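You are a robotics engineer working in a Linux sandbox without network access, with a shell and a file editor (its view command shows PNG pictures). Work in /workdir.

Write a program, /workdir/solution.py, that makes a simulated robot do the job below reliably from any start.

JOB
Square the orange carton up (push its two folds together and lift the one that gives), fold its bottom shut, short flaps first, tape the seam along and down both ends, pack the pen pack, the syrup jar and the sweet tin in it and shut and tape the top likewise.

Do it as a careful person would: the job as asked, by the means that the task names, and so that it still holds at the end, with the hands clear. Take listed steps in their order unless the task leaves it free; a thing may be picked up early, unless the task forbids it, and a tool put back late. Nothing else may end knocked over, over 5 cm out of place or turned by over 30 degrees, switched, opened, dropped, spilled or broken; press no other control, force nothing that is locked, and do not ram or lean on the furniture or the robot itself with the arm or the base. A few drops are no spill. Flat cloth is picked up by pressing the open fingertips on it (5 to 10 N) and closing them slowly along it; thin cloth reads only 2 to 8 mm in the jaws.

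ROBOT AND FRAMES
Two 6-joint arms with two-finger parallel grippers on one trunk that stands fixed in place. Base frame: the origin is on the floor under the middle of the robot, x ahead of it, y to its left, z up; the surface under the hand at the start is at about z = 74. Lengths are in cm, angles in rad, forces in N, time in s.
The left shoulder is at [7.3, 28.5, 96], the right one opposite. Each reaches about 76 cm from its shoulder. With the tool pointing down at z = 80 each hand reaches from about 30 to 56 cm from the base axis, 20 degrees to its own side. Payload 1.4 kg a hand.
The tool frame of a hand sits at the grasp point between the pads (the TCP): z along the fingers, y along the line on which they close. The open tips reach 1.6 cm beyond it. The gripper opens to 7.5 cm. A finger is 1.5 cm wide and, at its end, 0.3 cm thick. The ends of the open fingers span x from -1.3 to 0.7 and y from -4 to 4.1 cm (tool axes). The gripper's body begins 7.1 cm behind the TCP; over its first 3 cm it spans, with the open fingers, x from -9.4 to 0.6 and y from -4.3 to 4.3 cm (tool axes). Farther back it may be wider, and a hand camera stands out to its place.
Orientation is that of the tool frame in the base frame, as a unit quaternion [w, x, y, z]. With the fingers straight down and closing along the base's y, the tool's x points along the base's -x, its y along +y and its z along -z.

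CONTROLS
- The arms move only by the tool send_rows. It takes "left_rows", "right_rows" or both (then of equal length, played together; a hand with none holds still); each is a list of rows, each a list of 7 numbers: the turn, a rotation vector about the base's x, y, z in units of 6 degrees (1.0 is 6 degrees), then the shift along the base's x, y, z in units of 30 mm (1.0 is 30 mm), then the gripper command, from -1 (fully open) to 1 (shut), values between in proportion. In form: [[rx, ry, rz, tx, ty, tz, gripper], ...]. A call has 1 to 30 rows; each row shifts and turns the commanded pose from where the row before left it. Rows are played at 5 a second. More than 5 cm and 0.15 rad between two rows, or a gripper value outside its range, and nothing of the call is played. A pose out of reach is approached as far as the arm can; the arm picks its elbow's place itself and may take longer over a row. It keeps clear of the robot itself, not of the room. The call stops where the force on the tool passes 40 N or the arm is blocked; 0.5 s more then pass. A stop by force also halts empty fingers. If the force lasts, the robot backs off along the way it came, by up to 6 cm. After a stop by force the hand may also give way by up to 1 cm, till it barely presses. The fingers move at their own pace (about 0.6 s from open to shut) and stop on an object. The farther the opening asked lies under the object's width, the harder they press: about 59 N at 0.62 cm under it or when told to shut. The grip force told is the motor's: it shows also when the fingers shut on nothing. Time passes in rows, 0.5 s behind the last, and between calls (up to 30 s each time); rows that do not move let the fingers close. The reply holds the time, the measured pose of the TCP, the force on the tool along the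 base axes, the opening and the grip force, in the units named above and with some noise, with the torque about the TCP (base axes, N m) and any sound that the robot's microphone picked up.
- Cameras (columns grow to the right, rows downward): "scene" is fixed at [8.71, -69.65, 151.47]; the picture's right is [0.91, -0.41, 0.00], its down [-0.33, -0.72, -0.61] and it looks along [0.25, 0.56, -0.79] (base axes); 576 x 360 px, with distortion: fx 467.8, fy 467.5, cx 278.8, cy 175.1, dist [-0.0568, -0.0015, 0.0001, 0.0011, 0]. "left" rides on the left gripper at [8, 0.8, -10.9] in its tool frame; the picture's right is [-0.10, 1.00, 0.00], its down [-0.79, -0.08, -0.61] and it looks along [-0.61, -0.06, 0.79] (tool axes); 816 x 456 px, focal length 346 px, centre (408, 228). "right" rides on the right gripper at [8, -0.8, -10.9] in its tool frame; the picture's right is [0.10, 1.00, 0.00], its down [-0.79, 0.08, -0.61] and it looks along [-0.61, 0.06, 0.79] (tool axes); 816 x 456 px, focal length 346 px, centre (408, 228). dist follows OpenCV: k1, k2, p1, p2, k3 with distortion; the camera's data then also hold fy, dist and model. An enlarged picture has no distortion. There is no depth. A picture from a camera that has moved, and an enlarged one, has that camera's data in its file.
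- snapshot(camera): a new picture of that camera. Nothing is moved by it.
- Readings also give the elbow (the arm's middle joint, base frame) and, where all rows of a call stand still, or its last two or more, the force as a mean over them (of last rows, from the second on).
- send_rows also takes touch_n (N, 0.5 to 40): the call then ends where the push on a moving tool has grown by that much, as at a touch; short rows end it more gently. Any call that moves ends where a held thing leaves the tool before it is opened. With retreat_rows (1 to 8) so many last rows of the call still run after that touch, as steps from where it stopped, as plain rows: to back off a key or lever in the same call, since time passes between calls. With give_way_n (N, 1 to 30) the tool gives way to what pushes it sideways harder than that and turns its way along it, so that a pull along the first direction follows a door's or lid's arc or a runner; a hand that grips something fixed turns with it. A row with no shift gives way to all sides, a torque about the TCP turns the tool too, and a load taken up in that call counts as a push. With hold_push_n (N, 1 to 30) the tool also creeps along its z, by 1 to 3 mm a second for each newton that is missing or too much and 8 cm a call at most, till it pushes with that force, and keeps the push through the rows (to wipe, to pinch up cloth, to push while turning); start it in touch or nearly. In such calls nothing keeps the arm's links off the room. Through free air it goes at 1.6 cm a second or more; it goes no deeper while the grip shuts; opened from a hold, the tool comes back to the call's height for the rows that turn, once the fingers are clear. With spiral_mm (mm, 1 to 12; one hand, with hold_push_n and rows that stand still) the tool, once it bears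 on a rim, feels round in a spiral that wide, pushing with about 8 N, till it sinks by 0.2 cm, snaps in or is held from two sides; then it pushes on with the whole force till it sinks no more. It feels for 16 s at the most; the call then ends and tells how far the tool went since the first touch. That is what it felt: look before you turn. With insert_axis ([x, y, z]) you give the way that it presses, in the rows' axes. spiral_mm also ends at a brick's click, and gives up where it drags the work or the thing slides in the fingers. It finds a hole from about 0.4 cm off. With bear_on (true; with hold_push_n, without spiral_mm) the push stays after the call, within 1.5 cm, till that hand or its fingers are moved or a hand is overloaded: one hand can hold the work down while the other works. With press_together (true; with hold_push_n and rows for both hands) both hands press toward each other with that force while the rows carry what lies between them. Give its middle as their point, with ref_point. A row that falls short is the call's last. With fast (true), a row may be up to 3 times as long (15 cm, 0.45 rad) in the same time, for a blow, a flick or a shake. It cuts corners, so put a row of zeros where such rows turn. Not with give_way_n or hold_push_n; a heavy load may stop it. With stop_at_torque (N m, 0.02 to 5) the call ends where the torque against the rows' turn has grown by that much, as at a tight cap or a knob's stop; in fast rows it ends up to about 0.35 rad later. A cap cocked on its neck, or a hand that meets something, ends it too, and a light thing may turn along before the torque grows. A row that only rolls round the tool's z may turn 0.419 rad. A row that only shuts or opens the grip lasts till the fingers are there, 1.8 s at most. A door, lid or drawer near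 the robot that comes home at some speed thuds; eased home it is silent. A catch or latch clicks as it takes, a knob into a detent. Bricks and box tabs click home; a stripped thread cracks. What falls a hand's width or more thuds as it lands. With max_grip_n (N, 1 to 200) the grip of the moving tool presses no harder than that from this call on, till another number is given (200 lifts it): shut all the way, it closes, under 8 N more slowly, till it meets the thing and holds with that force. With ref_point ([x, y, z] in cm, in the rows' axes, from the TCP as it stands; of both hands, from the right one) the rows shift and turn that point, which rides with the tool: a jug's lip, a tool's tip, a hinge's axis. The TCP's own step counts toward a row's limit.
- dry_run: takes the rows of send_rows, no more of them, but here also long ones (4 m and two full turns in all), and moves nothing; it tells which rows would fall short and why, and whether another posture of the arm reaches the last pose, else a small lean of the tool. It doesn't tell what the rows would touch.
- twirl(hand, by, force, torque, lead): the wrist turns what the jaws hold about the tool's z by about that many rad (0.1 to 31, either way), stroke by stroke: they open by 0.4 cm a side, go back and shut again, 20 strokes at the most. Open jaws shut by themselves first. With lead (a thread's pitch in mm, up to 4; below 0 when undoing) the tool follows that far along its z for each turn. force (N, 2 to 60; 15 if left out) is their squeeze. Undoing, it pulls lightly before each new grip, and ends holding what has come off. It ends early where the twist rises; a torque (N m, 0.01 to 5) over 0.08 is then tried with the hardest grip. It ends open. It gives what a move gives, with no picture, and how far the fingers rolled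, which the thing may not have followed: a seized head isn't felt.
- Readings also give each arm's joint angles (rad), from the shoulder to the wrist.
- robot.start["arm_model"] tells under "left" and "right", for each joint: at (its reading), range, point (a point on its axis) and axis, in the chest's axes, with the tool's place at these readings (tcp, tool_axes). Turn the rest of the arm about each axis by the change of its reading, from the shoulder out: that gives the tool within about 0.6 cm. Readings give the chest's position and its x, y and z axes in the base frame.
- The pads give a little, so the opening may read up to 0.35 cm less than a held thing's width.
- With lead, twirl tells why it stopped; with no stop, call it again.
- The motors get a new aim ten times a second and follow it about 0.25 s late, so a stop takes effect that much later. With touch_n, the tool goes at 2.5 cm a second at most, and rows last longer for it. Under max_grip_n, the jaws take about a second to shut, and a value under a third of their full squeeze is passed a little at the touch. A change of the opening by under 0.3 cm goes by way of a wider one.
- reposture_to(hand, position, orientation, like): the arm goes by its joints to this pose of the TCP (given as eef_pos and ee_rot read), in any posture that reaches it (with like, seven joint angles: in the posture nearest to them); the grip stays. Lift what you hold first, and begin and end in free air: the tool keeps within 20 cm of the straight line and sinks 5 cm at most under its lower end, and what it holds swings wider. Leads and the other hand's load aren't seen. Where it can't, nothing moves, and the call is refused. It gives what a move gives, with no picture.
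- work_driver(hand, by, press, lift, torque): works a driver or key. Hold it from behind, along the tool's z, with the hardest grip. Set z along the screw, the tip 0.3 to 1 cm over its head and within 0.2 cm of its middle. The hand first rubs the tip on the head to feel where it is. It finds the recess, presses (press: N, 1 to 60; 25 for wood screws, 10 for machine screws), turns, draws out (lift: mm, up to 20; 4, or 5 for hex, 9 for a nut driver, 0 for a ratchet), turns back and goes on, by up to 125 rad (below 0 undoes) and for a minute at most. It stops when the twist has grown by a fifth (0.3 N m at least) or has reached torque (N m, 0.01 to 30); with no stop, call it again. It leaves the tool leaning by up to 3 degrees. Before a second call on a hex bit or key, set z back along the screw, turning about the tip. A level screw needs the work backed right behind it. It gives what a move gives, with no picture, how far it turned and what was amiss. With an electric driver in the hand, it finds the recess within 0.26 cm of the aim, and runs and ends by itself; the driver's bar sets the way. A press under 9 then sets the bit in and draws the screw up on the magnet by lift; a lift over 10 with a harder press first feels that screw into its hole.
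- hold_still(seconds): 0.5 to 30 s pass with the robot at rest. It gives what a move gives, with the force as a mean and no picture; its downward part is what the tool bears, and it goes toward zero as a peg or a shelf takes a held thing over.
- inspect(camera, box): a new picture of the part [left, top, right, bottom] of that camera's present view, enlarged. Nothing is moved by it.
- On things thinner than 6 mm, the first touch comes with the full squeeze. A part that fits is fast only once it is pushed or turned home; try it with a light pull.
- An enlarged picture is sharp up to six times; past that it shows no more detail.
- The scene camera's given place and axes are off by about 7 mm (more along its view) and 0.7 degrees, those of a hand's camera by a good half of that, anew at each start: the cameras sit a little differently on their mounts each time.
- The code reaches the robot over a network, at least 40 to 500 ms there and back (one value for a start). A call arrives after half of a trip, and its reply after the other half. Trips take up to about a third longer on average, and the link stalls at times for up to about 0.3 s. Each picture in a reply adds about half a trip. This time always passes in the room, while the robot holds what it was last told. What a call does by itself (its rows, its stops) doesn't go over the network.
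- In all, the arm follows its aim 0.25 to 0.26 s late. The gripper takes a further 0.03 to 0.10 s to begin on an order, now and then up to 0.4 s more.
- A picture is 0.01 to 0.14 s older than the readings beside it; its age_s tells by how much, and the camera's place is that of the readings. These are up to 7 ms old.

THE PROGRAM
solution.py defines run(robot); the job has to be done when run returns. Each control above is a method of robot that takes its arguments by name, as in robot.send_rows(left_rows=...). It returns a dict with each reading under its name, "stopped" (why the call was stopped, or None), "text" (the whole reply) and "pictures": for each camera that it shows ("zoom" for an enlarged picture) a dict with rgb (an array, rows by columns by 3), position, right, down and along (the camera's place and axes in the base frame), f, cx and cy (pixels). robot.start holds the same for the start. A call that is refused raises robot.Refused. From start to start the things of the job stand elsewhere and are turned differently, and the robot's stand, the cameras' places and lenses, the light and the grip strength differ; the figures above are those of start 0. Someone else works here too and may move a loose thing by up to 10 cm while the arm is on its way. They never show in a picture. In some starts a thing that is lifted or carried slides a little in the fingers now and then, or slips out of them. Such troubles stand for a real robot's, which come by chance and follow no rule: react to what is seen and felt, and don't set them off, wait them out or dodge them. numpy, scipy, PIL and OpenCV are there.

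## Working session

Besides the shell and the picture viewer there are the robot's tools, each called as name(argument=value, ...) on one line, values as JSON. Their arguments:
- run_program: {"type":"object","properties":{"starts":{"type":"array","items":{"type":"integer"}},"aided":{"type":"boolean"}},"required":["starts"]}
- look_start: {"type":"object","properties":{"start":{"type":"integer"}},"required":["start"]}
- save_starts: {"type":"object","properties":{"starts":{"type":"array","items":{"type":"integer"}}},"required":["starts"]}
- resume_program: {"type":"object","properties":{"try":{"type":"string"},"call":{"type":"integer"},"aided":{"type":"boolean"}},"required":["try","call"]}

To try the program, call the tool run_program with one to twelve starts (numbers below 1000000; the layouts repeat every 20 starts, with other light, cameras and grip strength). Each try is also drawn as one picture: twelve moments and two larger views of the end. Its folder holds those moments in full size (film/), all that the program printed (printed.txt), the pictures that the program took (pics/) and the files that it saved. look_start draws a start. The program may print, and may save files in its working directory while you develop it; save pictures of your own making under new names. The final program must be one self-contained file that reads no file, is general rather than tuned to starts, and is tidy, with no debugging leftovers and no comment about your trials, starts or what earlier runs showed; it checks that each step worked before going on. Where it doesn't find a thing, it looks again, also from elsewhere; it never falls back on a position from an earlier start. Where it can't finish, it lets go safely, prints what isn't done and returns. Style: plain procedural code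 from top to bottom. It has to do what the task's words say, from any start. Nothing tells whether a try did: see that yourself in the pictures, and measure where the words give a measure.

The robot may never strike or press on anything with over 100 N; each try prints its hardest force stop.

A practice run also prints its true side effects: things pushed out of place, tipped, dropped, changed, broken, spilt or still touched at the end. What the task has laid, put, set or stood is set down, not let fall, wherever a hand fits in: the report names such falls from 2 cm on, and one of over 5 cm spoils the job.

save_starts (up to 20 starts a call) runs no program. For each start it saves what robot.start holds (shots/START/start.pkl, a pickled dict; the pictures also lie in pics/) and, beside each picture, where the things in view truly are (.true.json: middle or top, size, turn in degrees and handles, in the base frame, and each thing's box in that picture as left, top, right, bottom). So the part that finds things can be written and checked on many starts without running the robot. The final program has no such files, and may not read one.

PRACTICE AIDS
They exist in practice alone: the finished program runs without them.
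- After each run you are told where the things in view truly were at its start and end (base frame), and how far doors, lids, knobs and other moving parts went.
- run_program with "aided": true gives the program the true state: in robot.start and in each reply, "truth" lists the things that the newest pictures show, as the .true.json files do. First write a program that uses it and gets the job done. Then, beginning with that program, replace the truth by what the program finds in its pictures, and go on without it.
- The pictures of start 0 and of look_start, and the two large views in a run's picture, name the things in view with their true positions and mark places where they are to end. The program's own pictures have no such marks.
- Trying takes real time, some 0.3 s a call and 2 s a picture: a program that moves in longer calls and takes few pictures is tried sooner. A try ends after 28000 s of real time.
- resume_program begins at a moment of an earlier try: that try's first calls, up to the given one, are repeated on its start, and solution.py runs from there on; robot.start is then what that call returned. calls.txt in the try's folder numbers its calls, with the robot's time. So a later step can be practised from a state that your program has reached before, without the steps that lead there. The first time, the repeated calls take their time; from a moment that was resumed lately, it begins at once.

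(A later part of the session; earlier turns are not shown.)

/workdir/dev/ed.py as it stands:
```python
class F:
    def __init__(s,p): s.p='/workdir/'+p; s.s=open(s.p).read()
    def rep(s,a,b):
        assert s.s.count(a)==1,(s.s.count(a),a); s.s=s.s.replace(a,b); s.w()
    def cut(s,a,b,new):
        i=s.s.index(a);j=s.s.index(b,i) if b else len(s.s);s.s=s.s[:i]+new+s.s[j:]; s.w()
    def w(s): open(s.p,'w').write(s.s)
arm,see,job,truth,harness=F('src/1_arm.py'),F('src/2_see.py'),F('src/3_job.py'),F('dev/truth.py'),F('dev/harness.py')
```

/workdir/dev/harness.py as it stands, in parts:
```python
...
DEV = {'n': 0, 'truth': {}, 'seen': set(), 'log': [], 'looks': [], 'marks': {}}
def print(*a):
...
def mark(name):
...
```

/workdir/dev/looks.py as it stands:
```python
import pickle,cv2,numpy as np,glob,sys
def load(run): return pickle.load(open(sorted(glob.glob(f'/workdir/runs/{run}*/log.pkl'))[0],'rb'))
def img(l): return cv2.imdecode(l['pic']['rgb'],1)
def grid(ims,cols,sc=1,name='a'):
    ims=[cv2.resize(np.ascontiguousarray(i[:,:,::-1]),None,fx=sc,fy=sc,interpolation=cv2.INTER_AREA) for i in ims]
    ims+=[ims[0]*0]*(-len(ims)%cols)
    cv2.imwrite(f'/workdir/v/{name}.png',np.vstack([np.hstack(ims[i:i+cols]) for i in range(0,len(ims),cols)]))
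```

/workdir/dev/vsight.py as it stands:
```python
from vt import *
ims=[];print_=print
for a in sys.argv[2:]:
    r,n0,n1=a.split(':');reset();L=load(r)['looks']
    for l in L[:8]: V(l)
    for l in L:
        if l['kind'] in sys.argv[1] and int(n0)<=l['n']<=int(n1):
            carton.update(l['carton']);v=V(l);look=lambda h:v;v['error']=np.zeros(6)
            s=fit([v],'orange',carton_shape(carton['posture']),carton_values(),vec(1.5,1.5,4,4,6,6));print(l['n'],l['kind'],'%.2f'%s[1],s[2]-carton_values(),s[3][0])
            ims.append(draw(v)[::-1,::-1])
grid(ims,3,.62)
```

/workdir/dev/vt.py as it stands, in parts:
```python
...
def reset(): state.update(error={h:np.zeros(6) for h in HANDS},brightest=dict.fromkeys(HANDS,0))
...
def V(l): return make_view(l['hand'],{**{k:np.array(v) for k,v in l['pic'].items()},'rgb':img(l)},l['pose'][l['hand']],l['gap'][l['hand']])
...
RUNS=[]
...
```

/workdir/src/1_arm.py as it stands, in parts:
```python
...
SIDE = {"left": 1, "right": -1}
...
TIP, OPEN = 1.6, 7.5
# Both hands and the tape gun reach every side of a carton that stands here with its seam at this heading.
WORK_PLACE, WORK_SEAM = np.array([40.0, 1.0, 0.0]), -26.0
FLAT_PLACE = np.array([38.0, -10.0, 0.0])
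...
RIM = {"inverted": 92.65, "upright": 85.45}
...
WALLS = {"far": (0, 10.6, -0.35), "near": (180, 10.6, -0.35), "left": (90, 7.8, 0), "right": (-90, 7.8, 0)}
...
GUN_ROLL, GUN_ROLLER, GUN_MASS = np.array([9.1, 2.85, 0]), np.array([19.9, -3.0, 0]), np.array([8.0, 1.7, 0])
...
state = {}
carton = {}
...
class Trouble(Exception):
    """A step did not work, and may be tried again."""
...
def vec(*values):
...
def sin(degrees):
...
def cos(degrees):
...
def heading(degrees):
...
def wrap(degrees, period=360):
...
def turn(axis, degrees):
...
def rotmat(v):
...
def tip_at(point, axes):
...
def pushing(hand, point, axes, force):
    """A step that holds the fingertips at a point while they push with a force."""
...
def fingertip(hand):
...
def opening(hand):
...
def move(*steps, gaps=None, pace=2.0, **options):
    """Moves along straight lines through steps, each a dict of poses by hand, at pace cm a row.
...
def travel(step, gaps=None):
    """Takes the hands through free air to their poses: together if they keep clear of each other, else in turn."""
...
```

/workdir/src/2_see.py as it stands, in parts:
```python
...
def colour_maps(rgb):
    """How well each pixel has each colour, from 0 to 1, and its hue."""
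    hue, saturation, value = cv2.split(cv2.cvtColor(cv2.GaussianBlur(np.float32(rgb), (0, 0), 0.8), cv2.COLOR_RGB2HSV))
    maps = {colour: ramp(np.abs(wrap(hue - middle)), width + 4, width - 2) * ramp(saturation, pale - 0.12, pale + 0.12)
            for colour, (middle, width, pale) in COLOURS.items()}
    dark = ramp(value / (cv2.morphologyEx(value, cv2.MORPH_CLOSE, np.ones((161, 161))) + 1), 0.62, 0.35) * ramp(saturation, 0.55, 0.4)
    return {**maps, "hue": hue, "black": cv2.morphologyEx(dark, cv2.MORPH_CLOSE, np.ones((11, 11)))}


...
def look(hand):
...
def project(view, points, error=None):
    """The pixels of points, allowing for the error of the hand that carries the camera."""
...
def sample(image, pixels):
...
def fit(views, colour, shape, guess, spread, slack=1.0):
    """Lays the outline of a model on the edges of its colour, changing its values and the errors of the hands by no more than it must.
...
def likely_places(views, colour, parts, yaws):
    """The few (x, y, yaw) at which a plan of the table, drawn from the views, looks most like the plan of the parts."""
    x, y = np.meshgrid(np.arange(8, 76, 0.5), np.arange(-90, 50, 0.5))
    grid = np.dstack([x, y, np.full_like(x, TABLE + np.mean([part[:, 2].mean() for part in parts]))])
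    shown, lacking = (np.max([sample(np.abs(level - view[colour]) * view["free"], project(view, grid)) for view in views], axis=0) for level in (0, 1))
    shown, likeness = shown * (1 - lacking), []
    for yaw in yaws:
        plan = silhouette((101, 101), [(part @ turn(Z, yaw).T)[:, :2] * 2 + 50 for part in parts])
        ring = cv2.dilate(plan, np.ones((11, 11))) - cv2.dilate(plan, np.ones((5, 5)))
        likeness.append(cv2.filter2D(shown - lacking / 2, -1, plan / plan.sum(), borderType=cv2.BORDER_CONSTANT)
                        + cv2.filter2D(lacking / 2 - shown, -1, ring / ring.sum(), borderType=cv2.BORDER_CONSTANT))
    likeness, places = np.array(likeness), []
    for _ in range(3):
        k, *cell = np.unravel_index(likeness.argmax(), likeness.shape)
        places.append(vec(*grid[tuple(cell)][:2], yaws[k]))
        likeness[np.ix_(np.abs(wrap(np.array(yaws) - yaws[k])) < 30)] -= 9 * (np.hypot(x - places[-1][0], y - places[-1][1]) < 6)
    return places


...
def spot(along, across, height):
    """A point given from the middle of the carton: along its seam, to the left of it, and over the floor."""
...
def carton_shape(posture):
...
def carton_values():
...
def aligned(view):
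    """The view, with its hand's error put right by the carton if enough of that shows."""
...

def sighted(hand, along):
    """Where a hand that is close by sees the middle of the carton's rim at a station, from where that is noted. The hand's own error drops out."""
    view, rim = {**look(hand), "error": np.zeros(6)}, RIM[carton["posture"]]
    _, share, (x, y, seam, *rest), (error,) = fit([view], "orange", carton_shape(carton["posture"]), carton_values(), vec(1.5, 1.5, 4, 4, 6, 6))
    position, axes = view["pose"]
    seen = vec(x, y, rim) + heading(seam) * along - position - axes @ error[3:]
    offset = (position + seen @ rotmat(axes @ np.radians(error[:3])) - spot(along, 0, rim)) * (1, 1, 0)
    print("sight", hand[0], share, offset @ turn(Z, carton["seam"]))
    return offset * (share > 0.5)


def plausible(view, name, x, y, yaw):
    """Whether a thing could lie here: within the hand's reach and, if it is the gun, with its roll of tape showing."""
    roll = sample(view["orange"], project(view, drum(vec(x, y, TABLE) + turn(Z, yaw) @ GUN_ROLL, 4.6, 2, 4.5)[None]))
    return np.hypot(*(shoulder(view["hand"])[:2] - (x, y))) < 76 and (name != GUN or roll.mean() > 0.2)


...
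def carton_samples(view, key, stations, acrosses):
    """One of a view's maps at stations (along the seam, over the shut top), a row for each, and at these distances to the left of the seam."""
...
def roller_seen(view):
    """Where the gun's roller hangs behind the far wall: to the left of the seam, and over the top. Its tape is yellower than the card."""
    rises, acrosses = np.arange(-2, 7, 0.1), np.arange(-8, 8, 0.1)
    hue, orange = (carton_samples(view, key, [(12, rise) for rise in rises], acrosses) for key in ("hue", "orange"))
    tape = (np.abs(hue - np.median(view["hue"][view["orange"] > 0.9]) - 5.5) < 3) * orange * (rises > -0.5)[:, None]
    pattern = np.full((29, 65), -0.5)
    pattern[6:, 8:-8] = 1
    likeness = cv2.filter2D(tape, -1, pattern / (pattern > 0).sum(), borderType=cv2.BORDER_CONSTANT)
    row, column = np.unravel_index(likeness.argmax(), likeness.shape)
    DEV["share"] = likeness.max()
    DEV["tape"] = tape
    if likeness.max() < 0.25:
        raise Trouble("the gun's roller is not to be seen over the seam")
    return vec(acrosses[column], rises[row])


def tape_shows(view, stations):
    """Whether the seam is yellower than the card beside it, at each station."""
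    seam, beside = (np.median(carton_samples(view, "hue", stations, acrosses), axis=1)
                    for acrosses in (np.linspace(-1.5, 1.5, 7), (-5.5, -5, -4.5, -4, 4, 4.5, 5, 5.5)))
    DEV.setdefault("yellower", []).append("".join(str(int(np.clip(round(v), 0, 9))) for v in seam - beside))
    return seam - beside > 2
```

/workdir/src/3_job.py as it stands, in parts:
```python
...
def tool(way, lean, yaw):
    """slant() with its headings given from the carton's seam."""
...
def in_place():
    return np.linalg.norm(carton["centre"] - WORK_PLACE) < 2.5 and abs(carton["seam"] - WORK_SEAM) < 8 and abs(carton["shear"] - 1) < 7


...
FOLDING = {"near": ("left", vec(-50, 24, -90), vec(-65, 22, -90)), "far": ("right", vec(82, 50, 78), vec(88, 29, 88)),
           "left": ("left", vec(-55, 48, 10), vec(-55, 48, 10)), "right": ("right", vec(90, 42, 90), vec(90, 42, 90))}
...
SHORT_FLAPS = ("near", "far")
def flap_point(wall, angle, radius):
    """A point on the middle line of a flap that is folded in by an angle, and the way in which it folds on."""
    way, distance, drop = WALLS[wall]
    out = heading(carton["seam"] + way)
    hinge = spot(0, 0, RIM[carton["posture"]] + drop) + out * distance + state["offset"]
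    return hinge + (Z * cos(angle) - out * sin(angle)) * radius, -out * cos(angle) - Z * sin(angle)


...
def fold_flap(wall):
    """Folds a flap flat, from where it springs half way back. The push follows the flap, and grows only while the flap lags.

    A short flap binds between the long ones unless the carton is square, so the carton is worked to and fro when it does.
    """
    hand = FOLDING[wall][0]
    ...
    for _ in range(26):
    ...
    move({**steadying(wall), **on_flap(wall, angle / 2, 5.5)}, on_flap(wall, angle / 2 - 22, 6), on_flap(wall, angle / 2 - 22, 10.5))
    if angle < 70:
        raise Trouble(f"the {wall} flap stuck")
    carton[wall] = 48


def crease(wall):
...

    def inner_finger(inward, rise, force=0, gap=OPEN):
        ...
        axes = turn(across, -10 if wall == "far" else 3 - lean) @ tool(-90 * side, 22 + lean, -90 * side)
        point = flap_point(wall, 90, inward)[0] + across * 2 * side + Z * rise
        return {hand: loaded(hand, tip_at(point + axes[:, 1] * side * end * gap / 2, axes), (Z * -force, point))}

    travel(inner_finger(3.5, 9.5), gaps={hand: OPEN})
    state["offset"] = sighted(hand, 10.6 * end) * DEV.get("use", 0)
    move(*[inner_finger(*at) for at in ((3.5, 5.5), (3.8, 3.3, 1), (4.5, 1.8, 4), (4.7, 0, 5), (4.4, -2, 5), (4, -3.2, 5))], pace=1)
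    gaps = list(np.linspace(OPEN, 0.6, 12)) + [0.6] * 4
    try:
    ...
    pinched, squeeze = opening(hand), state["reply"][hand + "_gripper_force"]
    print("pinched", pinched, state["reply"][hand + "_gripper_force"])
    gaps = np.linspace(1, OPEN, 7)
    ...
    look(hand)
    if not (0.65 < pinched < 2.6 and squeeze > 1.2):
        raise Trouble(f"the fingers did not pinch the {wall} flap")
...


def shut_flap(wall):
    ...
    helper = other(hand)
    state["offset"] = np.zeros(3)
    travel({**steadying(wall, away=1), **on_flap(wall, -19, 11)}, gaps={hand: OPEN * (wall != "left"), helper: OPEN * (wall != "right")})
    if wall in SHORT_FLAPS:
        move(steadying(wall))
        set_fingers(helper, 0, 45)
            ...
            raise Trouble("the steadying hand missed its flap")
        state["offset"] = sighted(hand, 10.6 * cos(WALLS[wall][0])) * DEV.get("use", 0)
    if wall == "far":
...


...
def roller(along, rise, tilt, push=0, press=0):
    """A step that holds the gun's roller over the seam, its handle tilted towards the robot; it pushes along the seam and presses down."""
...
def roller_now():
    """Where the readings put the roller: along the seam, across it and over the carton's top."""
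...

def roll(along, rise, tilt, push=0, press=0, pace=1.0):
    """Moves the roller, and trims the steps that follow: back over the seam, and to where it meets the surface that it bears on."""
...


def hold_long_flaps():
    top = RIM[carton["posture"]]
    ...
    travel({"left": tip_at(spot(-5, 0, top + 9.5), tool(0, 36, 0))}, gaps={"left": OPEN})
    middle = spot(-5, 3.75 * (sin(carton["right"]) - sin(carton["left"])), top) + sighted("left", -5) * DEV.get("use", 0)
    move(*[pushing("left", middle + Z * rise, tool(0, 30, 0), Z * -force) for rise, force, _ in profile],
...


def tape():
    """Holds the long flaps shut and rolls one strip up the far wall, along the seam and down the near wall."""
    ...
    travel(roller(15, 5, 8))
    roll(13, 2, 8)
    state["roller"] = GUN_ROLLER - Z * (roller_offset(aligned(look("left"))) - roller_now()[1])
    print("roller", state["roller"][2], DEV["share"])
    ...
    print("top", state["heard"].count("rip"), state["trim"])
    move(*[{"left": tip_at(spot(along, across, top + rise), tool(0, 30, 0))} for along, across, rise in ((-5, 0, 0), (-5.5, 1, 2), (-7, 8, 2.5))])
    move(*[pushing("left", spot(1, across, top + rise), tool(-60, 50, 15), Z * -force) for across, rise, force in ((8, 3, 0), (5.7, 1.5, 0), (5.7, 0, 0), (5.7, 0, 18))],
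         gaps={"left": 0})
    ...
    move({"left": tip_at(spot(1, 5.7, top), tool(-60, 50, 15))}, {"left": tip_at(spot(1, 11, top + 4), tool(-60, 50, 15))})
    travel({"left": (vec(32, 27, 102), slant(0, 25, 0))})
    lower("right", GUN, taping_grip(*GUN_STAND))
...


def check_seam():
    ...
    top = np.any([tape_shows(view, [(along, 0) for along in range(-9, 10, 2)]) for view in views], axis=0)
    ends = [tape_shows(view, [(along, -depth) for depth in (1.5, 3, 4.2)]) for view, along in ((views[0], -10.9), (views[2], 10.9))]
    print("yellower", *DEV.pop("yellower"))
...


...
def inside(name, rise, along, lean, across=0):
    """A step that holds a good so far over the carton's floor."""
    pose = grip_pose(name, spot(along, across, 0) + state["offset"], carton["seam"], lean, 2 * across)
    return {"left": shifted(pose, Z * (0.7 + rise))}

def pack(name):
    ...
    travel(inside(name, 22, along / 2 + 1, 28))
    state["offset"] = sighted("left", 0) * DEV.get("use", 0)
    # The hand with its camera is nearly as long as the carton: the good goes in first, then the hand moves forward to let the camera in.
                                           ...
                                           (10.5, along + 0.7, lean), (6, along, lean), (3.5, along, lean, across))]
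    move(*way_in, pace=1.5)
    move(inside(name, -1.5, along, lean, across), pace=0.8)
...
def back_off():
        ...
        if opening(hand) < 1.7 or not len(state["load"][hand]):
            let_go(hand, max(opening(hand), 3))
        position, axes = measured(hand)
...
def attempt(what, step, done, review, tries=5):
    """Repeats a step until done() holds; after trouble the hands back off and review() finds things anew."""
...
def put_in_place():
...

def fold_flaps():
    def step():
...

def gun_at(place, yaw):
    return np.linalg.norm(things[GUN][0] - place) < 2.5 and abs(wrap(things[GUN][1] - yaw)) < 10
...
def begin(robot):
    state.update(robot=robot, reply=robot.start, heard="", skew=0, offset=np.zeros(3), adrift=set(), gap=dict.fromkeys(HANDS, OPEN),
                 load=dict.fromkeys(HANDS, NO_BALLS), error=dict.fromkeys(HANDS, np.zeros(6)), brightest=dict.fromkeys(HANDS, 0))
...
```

View /workdir/v/a.png

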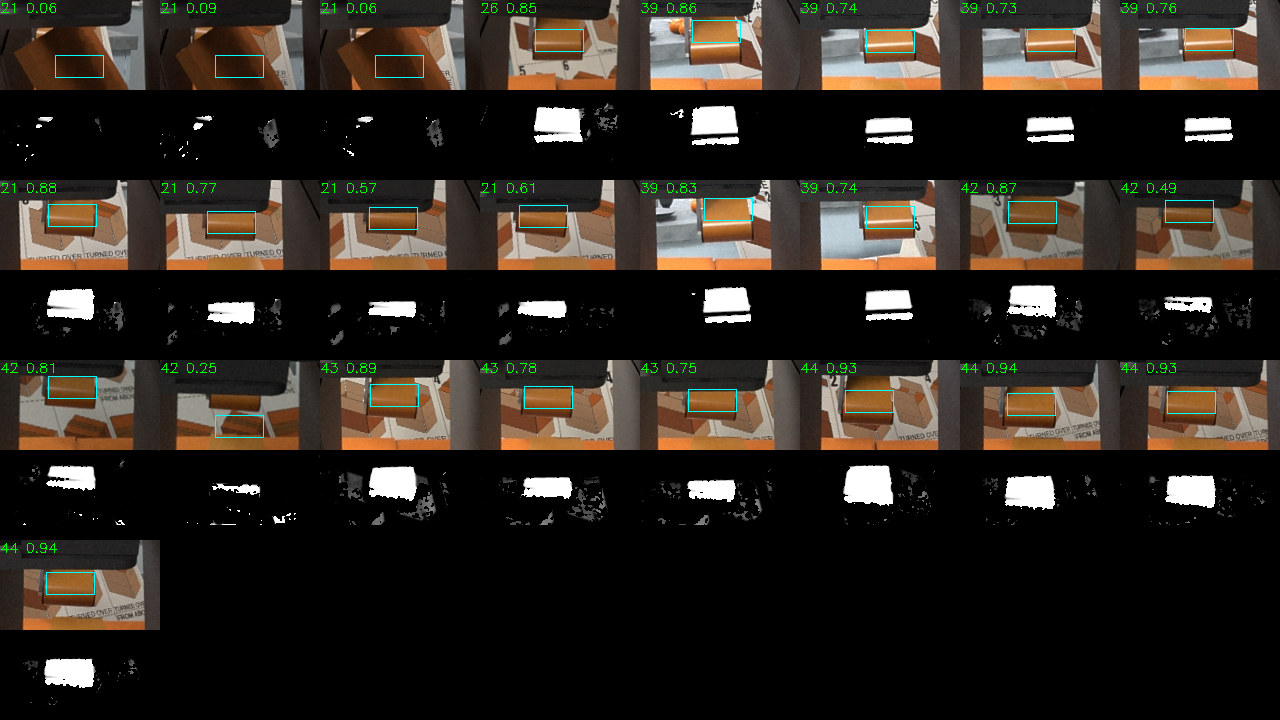

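```bash
cd /workdir && cat > /tmp/e.py <<'E'
from ed import *
see.rep('''    likeness = cv2.filter2D(tape, -1,''','''    likeness = cv2.filter2D(cv2.morphologyEx(tape, cv2.MORPH_CLOSE, np.ones((9, 1))), -1,''')
see.rep('''    DEV["tape"] = tape
''','')
see.rep("rises[row])","rises[row] - 0.3)")
see.rep('"hue": hue, "black"','"hue": hue, "saturation": saturation, "black"')
see.rep("and its hue.","and its hue and saturation.")
see.cut('''def tape_shows''',None,'''def tape_shows(view, stations):
    """Whether the seam is yellower or, where the tape shines, paler than the card beside it, at each station."""
    yellower, richer = (np.median(carton_samples(view, key, stations, np.linspace(-1.5, 1.5, 7)), axis=1)
                        - np.median(carton_samples(view, key, stations, (-5.5, -5, -4.5, -4, 4, 4.5, 5, 5.5)), axis=1) for key in ("hue", "saturation"))
    DEV.setdefault("yellower", []).append("".join(str(int(np.clip(round(v), 0, 9))) for v in np.maximum(yellower, 0) - 15 * richer))
    return np.maximum(yellower, 0) - 15 * richer > 2.5


''')
arm.rep("np.array([40.0, 1.0, 0.0])","np.array([40.5, 1.0, 0.0])")
job.rep('''    return np.linalg.norm(carton["centre"] - WORK_PLACE) < 2.5 and abs''','''    off = carton["centre"] - WORK_PLACE
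    return np.linalg.norm(off) < 2.5 and off[0] > -1.7 and abs''')
job.rep("max(opening(hand), 3))","np.clip(opening(hand), 3, OPEN))")
job.rep("for view in views], axis=0)","for view in views[:2]], axis=0)")
job.rep("(1.5, 3, 4.2)","(1.1, 2.8, 4.4)")
job.cut('''def roll(along''','''def hold_long_flaps''','''def roll(along, rise, tilt, push=0, press=0):
    """Moves the roller and trims the steps that follow back over the seam. Returns how far it is from where it was sent."""
    move(roller(along, rise, tilt, push, press), pace=0.7 if push or press else 1.2)
    miss = roller_now() - (along, 0, rise)
    state["trim"][1] = np.clip(state["trim"][1] - 0.6 * miss[1] * (abs(miss[1]) < 1.6), -2.5, 2.5)
    return miss


def bear_on(along, rise, tilt, push=0, press=0):
    """Brings the roller to bear on a wall or on the top, and trims the steps that follow to where it meets it."""
    roll(along, rise, tilt)
    axis = 2 if press else 0
    for _ in range(2):
        state["trim"][axis] = np.clip(roll(along, rise, tilt, push, press)[axis], -2.5, 2.5)


def start_strip():
    """Sticks the end of the tape low on the far wall, feeling sideways until it is heard to rip off the roll, and rolls it up the wall."""
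    roll(13.5, 0.8, 8)
    across, rise = roller_seen(aligned(look("left"))) - roller_now()[1:]
    print("roller", -across, rise, DEV["share"])
    state["heard"] = ""
    move(roller(14.5, 0, 8))
    for aside in (0, 0.8, -0.8, 1.6, -1.6, 0):
        state["roller"] = GUN_ROLLER - (rise, 0, across + aside)
        roll(14, -5.3, 8)
        bear_on(11.7, -5.3, 8, -6.5 - abs(aside))
        if "rip" in state["heard"]:
            break
    for rise in (-3, -0.7):
        roll(11.7, rise, 8, -6.5)
    print("far wall", aside, state["heard"].count("rip"), state["trim"])
    move(roller(11.7, -0.7, 8, -1), roller(11.9, 2.9, 8), roller(9.2, 2.9, 8), pace=1)


def end_strip():
    """Rolls on until the roller drops over the near edge, then down the near wall, and draws the gun away so that it cuts the tape."""
    for along in np.arange(-7, -15, -1):
        if roll(along, 0.8, 48, 0, 5.5)[2] < state["trim"][2] - 1:
            break
    print("top end", along, state["heard"].count("rip"), state["trim"])
    move(roller(along, -2, 48), pace=1)
    state["trim"][0] = np.clip(roller_now()[0] + 12.2, -1.5, 1.5)
    bear_on(-11.2, -1.5, 48, 6)
    for rise in (-4, -7):
        roll(-11.2, rise, 48, 6)
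    print("near end", state["heard"].count("rip"), state["trim"], state["heard"].count("snap"))
    move(roller(-11.2, -7, 48), roller(-14.5, -6, 35), roller(-17, -5, 15), roller(-17, 8, 12))


''')
job.cut('''    roll(13, 2, 8)
''','''    move(*[{"left": tip_at(spot(along, across, top + rise), tool(0, 30, 0))}''','''    start_strip()
    bear_on(9.2, 0.8, 8, press=6)
    roll(6, 0.8, 8, press=6)
''')
job.cut('''    move(*[pushing("left", spot(1, across, top + rise)''','''    travel({"left": (vec(32''','''    move(*[pushing("left", spot(1, across, top + rise), tool(-60, 50, 15), Z * -force) for across, rise, force in ((8, 3, 0), (5.7, 1.5, 0), (5.7, 0, 0), (5.7, 0, 24))],
         gaps={"left": 0})
    for along, tilt in ((2.5, 9), (-1, 11), (-5, 15)):
        roll(along, 0.8, tilt, -0.5, 6)
    move(roller(-5, 0.8, 15, 0, 2), roller(-5, 1, 48, 0, 1), pace=1.5)
    bear_on(-5, 0.8, 48, press=5.5)
    end_strip()
    move({"left": tip_at(spot(1, 5.7, top), tool(-60, 50, 15))}, {"left": tip_at(spot(1, 11, top + 4), tool(-60, 50, 15))})
''')
job.rep('''sighted(hand, 10.6 * end) * DEV.get("use", 0)''','''sighted(hand, 10.6 * end, X)''')
job.rep('''sighted(hand, 10.6 * cos(WALLS[wall][0])) * DEV.get("use", 0)''','''sighted(hand, 10.6 * cos(WALLS[wall][0]), X)''')
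job.rep('''sighted("left", -5) * DEV.get("use", 0)''','''sighted("left", -5, Y)''')
job.rep('''sighted("left", 0) * DEV.get("use", 0)''','''sighted("left", 0, X + Y)''')
see.rep("def sighted(hand, along):","def sighted(hand, along, trusted):")
see.rep("""The hand's own error drops out.\"\"\"""","""The hand's own error drops out.

    trusted marks the carton's axes that lie across the line of sight.
    \"\"\"""")
see.cut('''    offset = (position + seen''','''def plausible''','''    offset = (position + seen @ rotmat(axes @ np.radians(error[:3])) - spot(along, 0, rim)) @ turn(Z, carton["seam"])
    print("sight", hand[0], share, offset)
    return turn(Z, carton["seam"]) @ (offset * trusted) * (share > 0.5)


''')
E
./py /tmp/e.py; ./lg 074 'sight|floor' | sed 's/sight //g' | cut -c1-700;  cat > /tmp/x.py <<'E'
def experiment():
    global crease, fold_flap
    c,f=crease,fold_flap
    def crease(w):
        DEV['film']=1
        try: c(w)
        finally: DEV['film']=0
    def fold_flap(w):
        DEV['film']=w=='far'
        try: f(w)
        finally: DEV['film']=0
    shut_flap('near'); put_in_place(); mark('far'); shut_flap('far')
E
./mk 074_start25 4 < /tmp/x.py
```

```text
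#### 074_start21
#0@0|#1@5|#2@53|#3@81|#4@89|100 l 0.73 [-0.2 -0.6 0. ]|118 l 0.86 [-0.6 -1. 0. ]|133 r 0.88 [-1.3 -2. 0. ]|148 r 0.96 [-1.2 -2.3 0. ]|#5@196|225 l 0.88 [-0.2 1.5 0. ]|278 l 0.9 [-0.4 2.1 0. ]|331 l 0.92 [-0.5 1.8 0. ]|384 l 0.91 [-0.6 2. 0. ]|442 l 0.88 [-0.4 2. 0. ]|486 EXC Defeat(several tries to tape seam failed) [experiment:1514, steps:1491, tape_seam:1369, attempt:1311]|
#### 074_start25
#0@0|#1@9|#2@29|#3@57|#4@65|69 l 0.74 [-0.7 0.8 0. ]|86 l 0.8 [-0.9 0.3 0. ]|108 r 0.87 [0.5 1.9 0. ]|139 r 0.53 [-0.1 1.9 0. ]|162 r 0.48 [0.4 2. 0. ]|202 r 0.41 [0.3 2.1 0. ]|249 r 0.49 [0.5 2.1 0. ]|280 r 0.89 [2.8 1.7 0. ]|297 r 0.58 [2.1 0.9 0. ]|302 EXC Defeat(several tries to fold far flap failed) [experiment:1514, steps:1491, fold_flaps:1342, attempt:1311]|
#### 074_start39
#0@0|#1@7|#2@40|#3@69|#4@77|81 l 0.76 [-0.5 0.9 0. ]|98 l 0.76 [-0.8 -0.1 0. ]|113 r 0.94 [-0.5 0.2 0. ]|127 r 0.95 [-0. -0.4 0. ]|#5@177|202 l 0.97 [0. 0.6 0. ]|#6@247|#7@255|#8@263|271 l 0.21 [-2.6 0.5 0. ]|273 floor 0.08|286 l 0.82 [-0.5 0.3 0. ]|288 floor 0.24|308 l 0.8 [-0.5 0.5 0. ]|310 floor 0.35|#9@315|319 l 0.7 [-0. 1.6 0. ]|339 l 0.84 [-0.7 0.7 0. ]|362 l 0.66 [0.1 1.1 0. ]|377 l 0.83 [-0.9 0.2 0. ]|392 r 0.94 [-0.8 -0.1 0. ]|407 r 0.95 [-0.4 -0.5 0. ]|#10@465|472 l 0.98 [-0.1 0.6 0. ]|#11@516|#end@528|
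#### 074_start42
#0@0|#1@5|#2@15|#3@45|#4@53|71 l 0.78 [-0.7 -1.9 0. ]|89 l 0.94 [-0.4 -1.5 0. ]|104 r 0.85 [-0.9 -2.1 0. ]|119 r 0.95 [-0.6 -2. 0. ]|#5@169|194 l 0.82 [-1.3 0.5 0. ]|247 l 0.83 [-0.5 0.6 0. ]|#6@292|#7@300|#8@308|318 l 0.37 [-2.5 0.4 0. ]|320 floor 0.01|333 l 0.83 [0.1 0.1 0. ]|335 floor 0.16|350 l 0.81 [-0. 0.4 0. ]|352 floor -0.16|#9@357|361 l 0.63 [-0.7 -0.1 0. ]|380 l 0.92 [-1.1 -0.6 0. ]|396 l 0.56 [-0.2 0.4 0. ]|411 l 0.92 [-1.2 -1.3 0. ]|426 r 0.85 [-0.9 -2.7 0. ]|442 r 0.98 [-0.5 -1.5 0. ]|#10@499|506 l 0.89 [-0.9 0. 0. ]|555 l 0.97 [-0.8 0.4 0. ]|584 l 0.96 [-0.8 0.3 0. ]|613 l 0.96 [-0.6 0.4 0. ]|642 l 0.97 [-0.7 0.4 0. ]|648 EXC Defeat(several tries to tape seam failed) [experimen
#### 074_start43
#0@0|#1@9|#2@29|#3@57|#4@65|76 l 0.84 [-0.1 -1.1 0. ]|94 l 0.89 [-0.2 -1.4 0. ]|109 r 0.9 [-0.8 -1.3 0. ]|124 r 0.92 [-0.4 -1. 0. ]|#5@174|196 l 0.88 [-1. 1.2 0. ]|255 l 0.76 [-0.2 1. 0. ]|314 l 0.85 [-0.9 0.9 0. ]|367 EXC Defeat(several tries to tape seam failed) [experiment:1514, steps:1491, tape_seam:1369, attempt:1311]|
#### 074_start44
#0@0|#1@9|#2@31|#3@59|#4@67|78 l 0.78 [-0.1 -2.2 0. ]|97 l 0.93 [0.9 -0.6 0. ]|112 r 0.86 [1. 0.2 0. ]|129 r 0.86 [0.2 0.1 0. ]|#5@182|200 l 0.94 [-0.6 -0.7 0. ]|258 l 0.91 [1.3 -0.8 0. ]|313 l 0.94 [0.2 -0.9 0. ]|371 l 0.85 [0.3 -0.8 0. ]|424 l 0.88 [0.3 -0.9 0. ]|469 EXC Defeat(several tries to tape seam failed) [experiment:1514, steps:1491, tape_seam:1369, attempt:1311]|
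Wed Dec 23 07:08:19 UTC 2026
resume at call 65
```

resume_program(try="074_start25", call=65, aided=true)

```text
start 25: the program ran to its end; ended at 353 s after 216 calls; force stops 0; side effects: kit carton left bottom is still touched; kit carton front bottom is still touched; picture: runs/075_start25/film.png
truly, at the start (base frame, cm): orange carton middle [48.9, -13.7, 74.2], turned -81.0 degrees; pen pack middle [61.1, 6.4, 75.1], turned -178.0 degrees; orange carton inside top [44.0, -14.5, 81.8], turned -81.0 degrees; syrup jar middle [50.7, 20.3, 75.9], turned 130.0 degrees; sweet tin middle [47.5, 2.7, 75.4], turned -25.0 degrees; orange carton left bottom flap middle [39.6, -12.2, 74.8], turned to 0.0 degrees (shut 90.0, open 0.0); orange carton front bottom flap middle [39.7, -15.2, 74.2], turned to 0.0 degrees (shut 90.0, open 0.0); orange carton back bottom flap middle [42.1, -30.0, 75.1], turned to 0.0 degrees (shut 90.0, open 0.0); orange carton left wall middle [48.5, -10.7, 74.8], turned to 2.0 degrees (shut 90.0, open 0.0); orange carton back wall middle [51.3, -28.5, 75.1], turned to 178.0 degrees (shut 90.0, open 0.0); orange carton left top flap middle [57.3, -9.3, 74.8], turned to 0.0 degrees (shut 90.0, open 0.0); orange carton front top flap middle [58.2, -12.2, 74.2], turned to 0.0 degrees (shut 90.0, open 0.0); orange carton back top flap middle [60.6, -27.0, 75.1], turned to 0.0 degrees (shut 90.0, open 0.0)
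truly, at the end (base frame, cm): orange carton middle [42.7, 6.7, 87.2], turned 152.0 degrees; pen pack middle [37.2, 20.1, 75.1], turned -179.0 degrees; syrup jar middle [50.7, 20.3, 75.9], turned 130.0 degrees; sweet tin middle [57.4, 16.4, 75.4], turned -8.0 degrees; orange carton left bottom flap middle [47.2, -3.1, 96.9], turned to 15.9 degrees (shut 90.0, open 0.0); orange carton front bottom flap middle [43.3, 7.8, 96.5], turned to -2.2 degrees (shut 90.0, open 0.0); orange carton right bottom flap middle [31.6, 4.7, 95.7], turned to 49.2 degrees (shut 90.0, open 0.0); orange carton left wall middle [47.7, -4.6, 88.2], turned to 82.2 degrees (shut 90.0, open 0.0); orange carton right wall middle [28.9, 5.6, 88.0], turned to 82.2 degrees (shut 90.0, open 0.0); orange carton back bottom flap middle [34.1, -5.1, 98.3], turned to -5.6 degrees (shut 90.0, open 0.0); orange carton back wall middle [33.8, -5.7, 88.9], turned to 97.8 degrees (shut 90.0, open 0.0); orange carton left top flap middle [47.3, -5.5, 79.2], turned to -0.5 degrees (shut 90.0, open 0.0); orange carton front top flap middle [42.3, 5.7, 77.9], turned to 0.4 degrees (shut 90.0, open 0.0); orange carton right top flap middle [28.4, 4.6, 79.1], turned to 0.2 degrees (shut 90.0, open 0.0); leaflet middle [79.1, -20.9, 87.3], turned -99.0 degrees
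truly, parts that move: orange carton left bottom flap turns from 90 (shut) to 0 (open) degrees: 0 at the start, -8.9 to 30.9 on the way, 15.9 at the end; orange carton front bottom flap turns from 90 (shut) to 0 (open) degrees: 0 at the start, -9.3 to 9.9 on the way, -2.2 at the end; orange carton back bottom flap turns from 90 (shut) to 0 (open) degrees: 0 at the start, -15.3 to 2.1 on the way, -5.6 at the end; orange carton left wall turns from 90 (shut) to 0 (open) degrees: 2 at the start, 2 to 126.8 on the way, 82.2 at the end; orange carton back wall turns from 90 (shut) to 0 (open) degrees: 178 at the start, 53.2 to 178 on the way, 97.8 at the end; orange carton left top flap turns from 90 (shut) to 0 (open) degrees: 0 at the start, -0.6 to 0 on the way, -0.5 at the end; orange carton front top flap turns from 90 (shut) to 0 (open) degrees: 0 at the start, -0.1 to 12.6 on the way, 0.4 at the end; orange carton back top flap turns from 90 (shut) to 0 (open) degrees: 0 at the start, -0.5 to 1.5 on the way, 0.6 at the end
```

```bash
cd /workdir && sed 's/  */ /g; s/\[ /[/g' runs/075*/log.txt | awk '!/left_/' | sed -E 's/F\[([^]]*)\]/F[\1]/g' | awk 'NR<24' | cut -c1-95
```

```text
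69 sight l 0.75 [-1. 0.8 0.1]
84 folded 6/0 10/2 14/3 18/5 22/6 27/7 37/7 45/8 50/9 54/10 56/10t 57/10t 72/9t 84/9
87 sight l 0.8 [-1. 0.4 -0.4]
89 [39.8 -0. ] se-15 sh5 fa-5 ne47 le1 ri-1 l [-11.6 1.9 5.4] F[2. -0.2 2.9] r [10.5 -0.1 4.3] 
91 [39.8 -0. ] se-15 sh5 fa-5 ne47 le1 ri-1 l [-11.8 2.1 2.8] F[-1.1 1.1 1.2] r [10.5 -0.1 4.3]
93 [39.8 -0.1] se-15 sh4 fa-5 ne60 le1 ri-3 l [-11.3 2.1 1.7] F[-3.9 1.2 3.4] r [10.5 -0.1 4.3]
95 [39.8 -0.2] se-15 sh4 fa-5 ne71 le1 ri-5 l [-10.9 2.1 1. ] F[-1.4 2.2 9.4] r [10.6 -0.1 4.3]
97 [39.9 -0.2] se-15 sh3 fa-4 ne80 le1 ri-4 l [-10.6 2. 0.2] F[0.3 2. 19. ] r [10.6 -0.1 4.3] F
99 [39.9 -0.2] se-15 sh3 fa-4 ne80 le3 ri-4 l [-10.4 1.8 0.1] F[-2.6 1.2 23.4] r [10.6 -0.1 4.3
101 [39.9 -0.2] se-15 sh3 fa-4 ne79 le4 ri-4 l [-10.3 1.7 0.1] F[-6.8 1.2 18.2] r [10.6 -0.1 4.
103 [40. -0.2] se-16 sh3 fa-4 ne79 le5 ri-3 l [-9.9 1.6 0.1] F[-2.6 0.1 19.5] r [10.7 -0.1 4.3]
105 [40. -0.2] se-16 sh3 fa-4 ne79 le6 ri-3 l [-9.6 1.5 0.1] F[-5.7 0.6 16.9] r [10.7 -0.1 4.3]
107 [40. -0.2] se-16 sh3 fa-4 ne79 le7 ri-3 l [-9.2 1.4 0.1] F[-5. -0.7 17.8] r [10.7 -0.1 4.3]
109 [40. -0.2] se-16 sh3 fa-4 ne79 le7 ri-3 l [-9. 1.4 0.1] F[-8.5 0.2 17.3] r [10.7 -0.1 4.3] 
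111 [40. -0.2] se-16 sh3 fa-4 ne79 le8 ri-2 l [-8.5 1.3 0.2] F[-5.3 0.5 18.3] r [10.7 -0.1 4.3]
113 [40. -0.2] se-16 sh3 fa-4 ne79 le8 ri-2 l [-8.3 1.2 0.2] F[-1.1 -0.6 19.4] r [10.7 -0.1 4.3
115 [40. -0.2] se-16 sh3 fa-4 ne77 le9 ri-2 l [-7.8 1.2 0.2] F[0.6 -1.5 19.7] r [10.7 -0.1 4.3]
117 [40. -0.2] se-16 sh3 fa-4 ne76 le9 ri-2 l [-7.4 0.9 0.3] F[2.8 -1. 19.1] r [10.7 -0.1 4.4] 
119 [40. -0.2] se-16 sh3 fa-4 ne75 le9 ri-2 l [-7. 0.9 0.4] F[2.7 -0. 18.2] r [10.7 -0.1 4.4] F
121 [40. -0.2] se-16 sh3 fa-4 ne75 le9 ri-2 l [-6.7 0.8 0.5] F[2.8 0.5 17.4] r [10.7 -0.1 4.4] 
123 [40. -0.1] se-16 sh3 fa-5 ne74 le9 ri-2 l [-6.6 0.8 0.6] F[4.6 -0.2 18. ] r [10.6 -0.1 4.4]
125 [40. -0.1] se-16 sh3 fa-5 ne74 le10 ri-2 l [-6.7 0.8 0.5] F[2.6 0.4 16.9] r [10.6 -0.1 4.5]
127 [40. -0.1] se-16 sh3 fa-5 ne74 le10 ri-2 l [-6.7 0.8 0.5] F[2.7 1. 16.9] r [10.6 -0.1 4.5] 
```

```bash
cd /workdir && cat > /tmp/g.py <<'E'
from vt import *
from multiprocessing import Pool
def one(r):
    reset();L=load(r)['looks'];o=[]
    for l in L[:8]: V(l)
    for l in L:
        if l['kind']!='sighted' or l['carton']['left']>20 or l['gap'][l['hand']]<7 or (r[-2:]=='25' and l['n']>150): continue
        carton.update(l['carton']);v=V(l);v['error']=np.zeros(6);h=l['hand'];side=SIDE[h];end=-side;rim=RIM[carton['posture']]
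        _,share,(x,y,seam,shear,*fl),(error,)=fit([v],'orange',carton_shape(carton['posture']),carton_values(),vec(1.5,1.5,4,4,6,6))
        g=np.log(np.float32(v['rgb'][:,:,0])+20);rip=cv2.GaussianBlur(np.abs(cv2.GaussianBlur(g,(0,0),1)-cv2.GaussianBlur(g,(0,0),4)),(0,0),2)
        ac=side*7.8+np.arange(-3.5,3.5,.05)
        G=vec(x,y,rim+7.55)+ac[:,None,None]*heading(seam+90)+(np.arange(3,9.5,.05)*end)[None,:,None]*heading(seam)
        S=sample(g,project(v,G,error));e=np.median(np.abs(S[:,6:]-S[:,:-6]),axis=1);e=np.convolve(e,np.ones(7)/7,'same')
        p=G[e.argmax(),-1];pos,ax=v['pose'];q=(pos+(p-pos-ax@error[3:])@rotmat(ax@np.radians(error[:3]))-carton['centre'])@turn(Z,carton['seam'])
        n={'left':'front','right':'back'}[h]+(' bottom flap' if rim>90 else ' top flap');t=l['truth'][n];ts=wrap(l['truth']['orange carton']['yaw'],180)
        tp=vec(*t['centre'])-heading(ts+90)*side*3.75*sin(t['now'])+heading(ts)*9.5*end;tq=(tp-carton['centre'])@turn(Z,carton['seam'])
        o.append(f"{h[0]}{q[1]-side*7.8:.1f}/{tq[1]-side*7.8:.1f}{'' if n in l['seen'] else '?'}{'' if 'orange carton' in l['seen'] else '~'} ({e.max():.2f},{np.median(e):.2f})")
    return r[-2:]+' '+' '.join(o)
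for s in Pool(2).map(one,[r for r in RUNS if r[:3]=='074']): print(s)
E
./py /tmp/g.py
```

```text
21 l-3.3/-1.4~ (0.03,0.00) l-1.2/-1.3~ (0.58,0.02) r-5.3/0.0 (0.00,0.00) r-0.9/-0.5 (0.44,0.02)
25 l-2.4/-2.2 (0.02,0.00) l-1.4/-2.8 (0.38,0.02) r3.6/-1.0 (0.06,0.01) r3.0/-1.3 (0.08,0.03)
39 l-2.6/-0.3 (0.04,0.00) l0.1/-0.4 (0.61,0.02) r2.8/0.0 (0.14,0.00) r-0.1/-0.1 (0.64,0.02) l-2.3/0.7 (0.00,0.00) l1.2/1.1 (0.52,0.02) l-2.6/0.4 (0.07,0.00) l0.4/0.3 (0.54,0.02) r3.0/-0.3 (0.00,0.00) r-0.6/-0.6 (0.68,0.02)
42 l-2.9/-1.8~ (0.05,0.00) l-1.3/-1.6~ (0.51,0.02) r-5.3/0.1 (0.00,0.00) r-1.2/-0.4 (0.51,0.02) l-2.9/0.0 (0.30,0.00) l-0.1/0.2 (0.48,0.02) l-2.2/-0.5 (0.15,0.00) l-1.1/-0.6 (0.41,0.02) r-5.9/0.3 (0.00,0.00) r-0.9/-0.0 (0.46,0.02)
43 l-2.2/-1.4~ (0.06,0.00) l-1.4/-1.3~ (0.54,0.02) r-4.6/0.6 (0.00,0.00) r0.7/0.4 (0.42,0.02)
44 l-2.7/-2.4~ (0.63,0.00) l-2.1/-2.5~ (0.49,0.00) r3.3/0.4 (0.38,0.00) r1.2/-0.0 (0.54,0.02)
```

```bash
cd /workdir && sed 's/  */ /g; s/\[ /[/g' runs/075*/log.txt | sed -n '/== far/,$p' | sed -E 's/ l \[.*r \[/ r[/' | awk 'NR<16' | cut -c1-110; ls runs/075*/pics/*zoom.png | wc -l; ./sheet 075 3 -26 -14 0.8 zoom; python3 -c "
from PIL import Image
i=Image.open('/workdir/v/a.png');w,h=i.size;o=Image.new('RGB',(w,h//4))
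for k,(a,b) in enumerate(((0,0),(1,1),(0,3))): o.paste(i.crop((a*w//3,b*h//4,(a+1)*w//3,(b+1)*h//4)),(k*w//3,0))
o.save('/workdir/v/a.png')"
```

```text
165 == far 249s 07:15:19
169 sight r 0.9 [0.4 2.1 1. ]
172 [39.5 0.4] se-27 sh3 fa-1 ne53 le-2 r[14.5 2.4 4.3] F[2. 3. 3.3]
174 [39.5 0.5] se-27 sh4 fa2 ne53 le-3 ri-1 r[12.1 2.5 4.7] F[5.1 5.1 1.5]
176 [39.2 0.5] se-27 sh6 fa6 ne53 le-3 ri-3 r[11.1 2.4 4.5] F[5.4 2.5 0.1]
178 [38.9 0.2] se-29 sh7 fa9 ne53 le-2 ri-6 r[10.2 1.9 4.4] F[-0.3 -2.5 -1.9]
180 [38.6 0.2] se-29 sh8 fa11 ne53 le-2 ri-7 r[9.5 1.3 4.1] F[4.1 1.2 -1.7]
182 [38.2 0.2] se-30 sh9 fa12 ne53 le-2 ri-8 r[8.8 1. 3.8] F[-1.5 -5.2 -2.9]
184 [37.9 0.2] se-30 sh9 fa12 ne53 le-2 ri-9 r[8.4 0.6 3.5] F[-2.6 -8.6 -4.7]
186 [37.8 0.2] se-30 sh10 fa12 ne53 le-2 ri-10 r[8.1 0.4 3.4] F[-0.2 -11.2 -4.5]
188 [37.8 0.3] se-30 sh10 fa12 ne53 le-2 ri-10 r[7.9 0.3 3.2] F[2.1 -6.3 -1.8]
190 [37.7 0.6] se-32 sh10 fa12 ne53 le-3 ri-10 r[7.7 0.1 3.1] F[9. 2.9 4.9]
192 [37.6 -0.1] se-27 sh12 fa15 ne53 le-5 ri-13 r[7.7 0.4 3. ] F[7. -1.8 4.6]
194 [37.5 1.7] se-37 sh12 fa15 ne53 le-5 ri-13 r[6.9 -0.5 2.4] F[5.8 -3.9 3.8]
196 [37.4 1.3] se-35 sh12 fa17 ne52 le-6 ri-13 r[7.2 -0.9 1.3] F[9.8 1.2 6.8]
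86
/workdir/runs/075_start25 12
```

View /workdir/v/a.png

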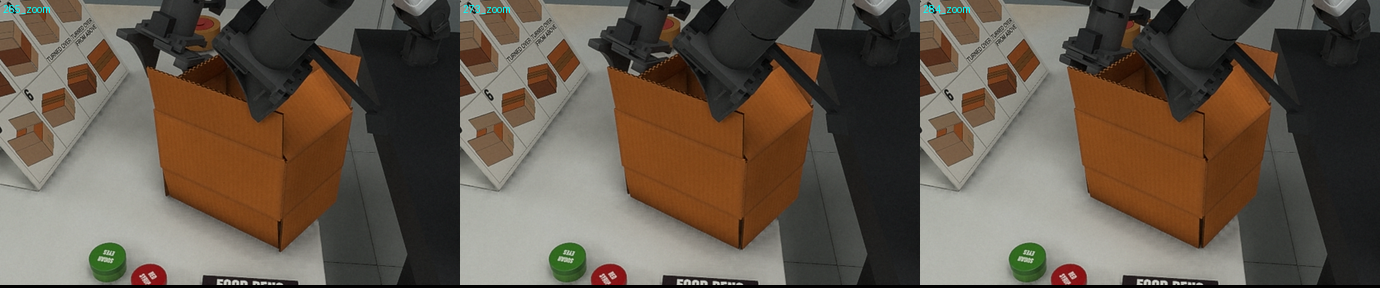

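```bash
cd /workdir && cat > /tmp/e.py <<'E'
from ed import *
see.cut('''def sighted''','''def plausible''','''def sighted(hand, along):
    """Where a hand that is close by sees the middle of the carton's rim at a station: how far along and across from where it is noted.

    The hand's own error drops out of this. The view is returned too.
    """
    view, rim = {**look(hand), "error": np.zeros(6)}, RIM[carton["posture"]]
    _, share, (x, y, seam, *_), (error,) = fit([view], "orange", carton_shape(carton["posture"]), carton_values(), vec(1.5, 1.5, 4, 4, 6, 6))
    position, axes = view["pose"]
    seen = vec(x, y, rim) + heading(seam) * along - position - axes @ error[3:]
    offset = (position + seen @ rotmat(axes @ np.radians(error[:3])) - spot(along, 0, rim)) @ turn(Z, carton["seam"])
    print("sight", hand[0], share, offset)
    if share < 0.5:
        return 0, 0, view
    return *offset[:2], {**view, "error": np.r_[error[:3], axes[2] * (axes[2] @ error[3:])]}


def flap_edge(view, end):
    """How far to the left of its noted place a hand sees the fluted edge of the standing long flap on its own side, near one end."""
    shifts = np.arange(-4, 4, 0.05)
    stations = [(along * end, 7.1) for along in np.arange(3, 9.5, 0.05)]
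    brightness = np.log(carton_samples(view, "rgb", stations, 7.8 * SIDE[view["hand"]] + shifts)[..., 0] + 20)
    ripple = np.convolve(np.median(np.abs(brightness[6:] - brightness[:-6]), axis=0), np.ones(7) / 7, "same")
    print("edge", shifts[ripple.argmax()], ripple.max())
    return shifts[ripple.argmax()] * (ripple.max() > 0.2)


''')
job.rep('''    state["offset"] = sighted(hand, 10.6 * end, X)
''','''    along, _, view = sighted(hand, 10.6 * end)
    state["offset"] = along, flap_edge(view, end)
''')
job.rep('''sighted(hand, 10.6 * cos(WALLS[wall][0]), X)''','''sighted(hand, 10.6 * cos(WALLS[wall][0]))[0], 0''')
job.rep('''spot(-5, 3.75 * (sin(carton["right"]) - sin(carton["left"])), top) + sighted("left", -5, Y)''','''spot(-5, 3.75 * (sin(carton["right"]) - sin(carton["left"])) + sighted("left", -5)[1], top)''')
job.rep('''    state["offset"] = np.zeros(3)
    travel(inside(name, 22, along / 2 + 1, 28))
    state["offset"] = sighted("left", 0, X + Y)
''','')
job.rep('''    move(*way_in, pace=1.5)''','''    travel(way_in[0])
    move(*way_in[1:], pace=1.5)''')
job.rep('''spot(along, across, 0) + state["offset"], carton''','''spot(along, across, 0), carton''')
job.rep('''spot(0, 0, RIM[carton["posture"]] + drop) + out * distance + state["offset"]''','''spot(*state["offset"], RIM[carton["posture"]] + drop) + out * distance''')
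job.rep('''    state["offset"] = np.zeros(3)
    travel({**st''','''    state["offset"] = 0, 0
    travel({**st''')
job.rep(" offset=np.zeros(3),","")
job.rep("across * 2 * side","across * 1.4 * side")
job.rep('''    gaps = list(np.linspace(OPEN, 0.6, 12))''','''    depth = flap_point(wall, 0, 0)[0][2] - fingertip(hand)[2]
    if depth < 1.2:
        raise Trouble(f"the fingers did not get down behind the {wall} flap")
    gaps = list(np.linspace(OPEN, 0.6, 12))''')
job.rep('''print("pinched", pinched, state["reply"][hand + "_gripper_force"])''','''print("pinched", depth, pinched, squeeze)''')
job.rep("0.65 < pinched < 2.6 and squeeze > 1.2","0.5 < pinched < 3 and squeeze > 3")
job.rep('''    if angle < 70:
        raise''','''    if angle < 75:
        # The short flaps that were to lie flat may not: they brace the carton, and the long flaps jam on them.
        carton.update({short: min(carton[short], 48) for short in SHORT_FLAPS})
        raise''')
job.cut('''def fold_flaps''','''def gun_at''','''def open_flaps():
    return [wall for wall in FOLDING if carton[wall] < (80 if wall in SHORT_FLAPS else 36)]


def fold_flaps():
    def step():
        put_in_place()
        shut_flap(open_flaps()[0])

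    attempt("fold the flaps", step, lambda: not open_flaps(), locate_carton, tries=12)


''')
E
./py /tmp/e.py; ./py dev/vsight.py crease 074_start42:60:420 074_start44:100:140 074_start21:100:160 >/dev/null
```

```text
(no output)
```

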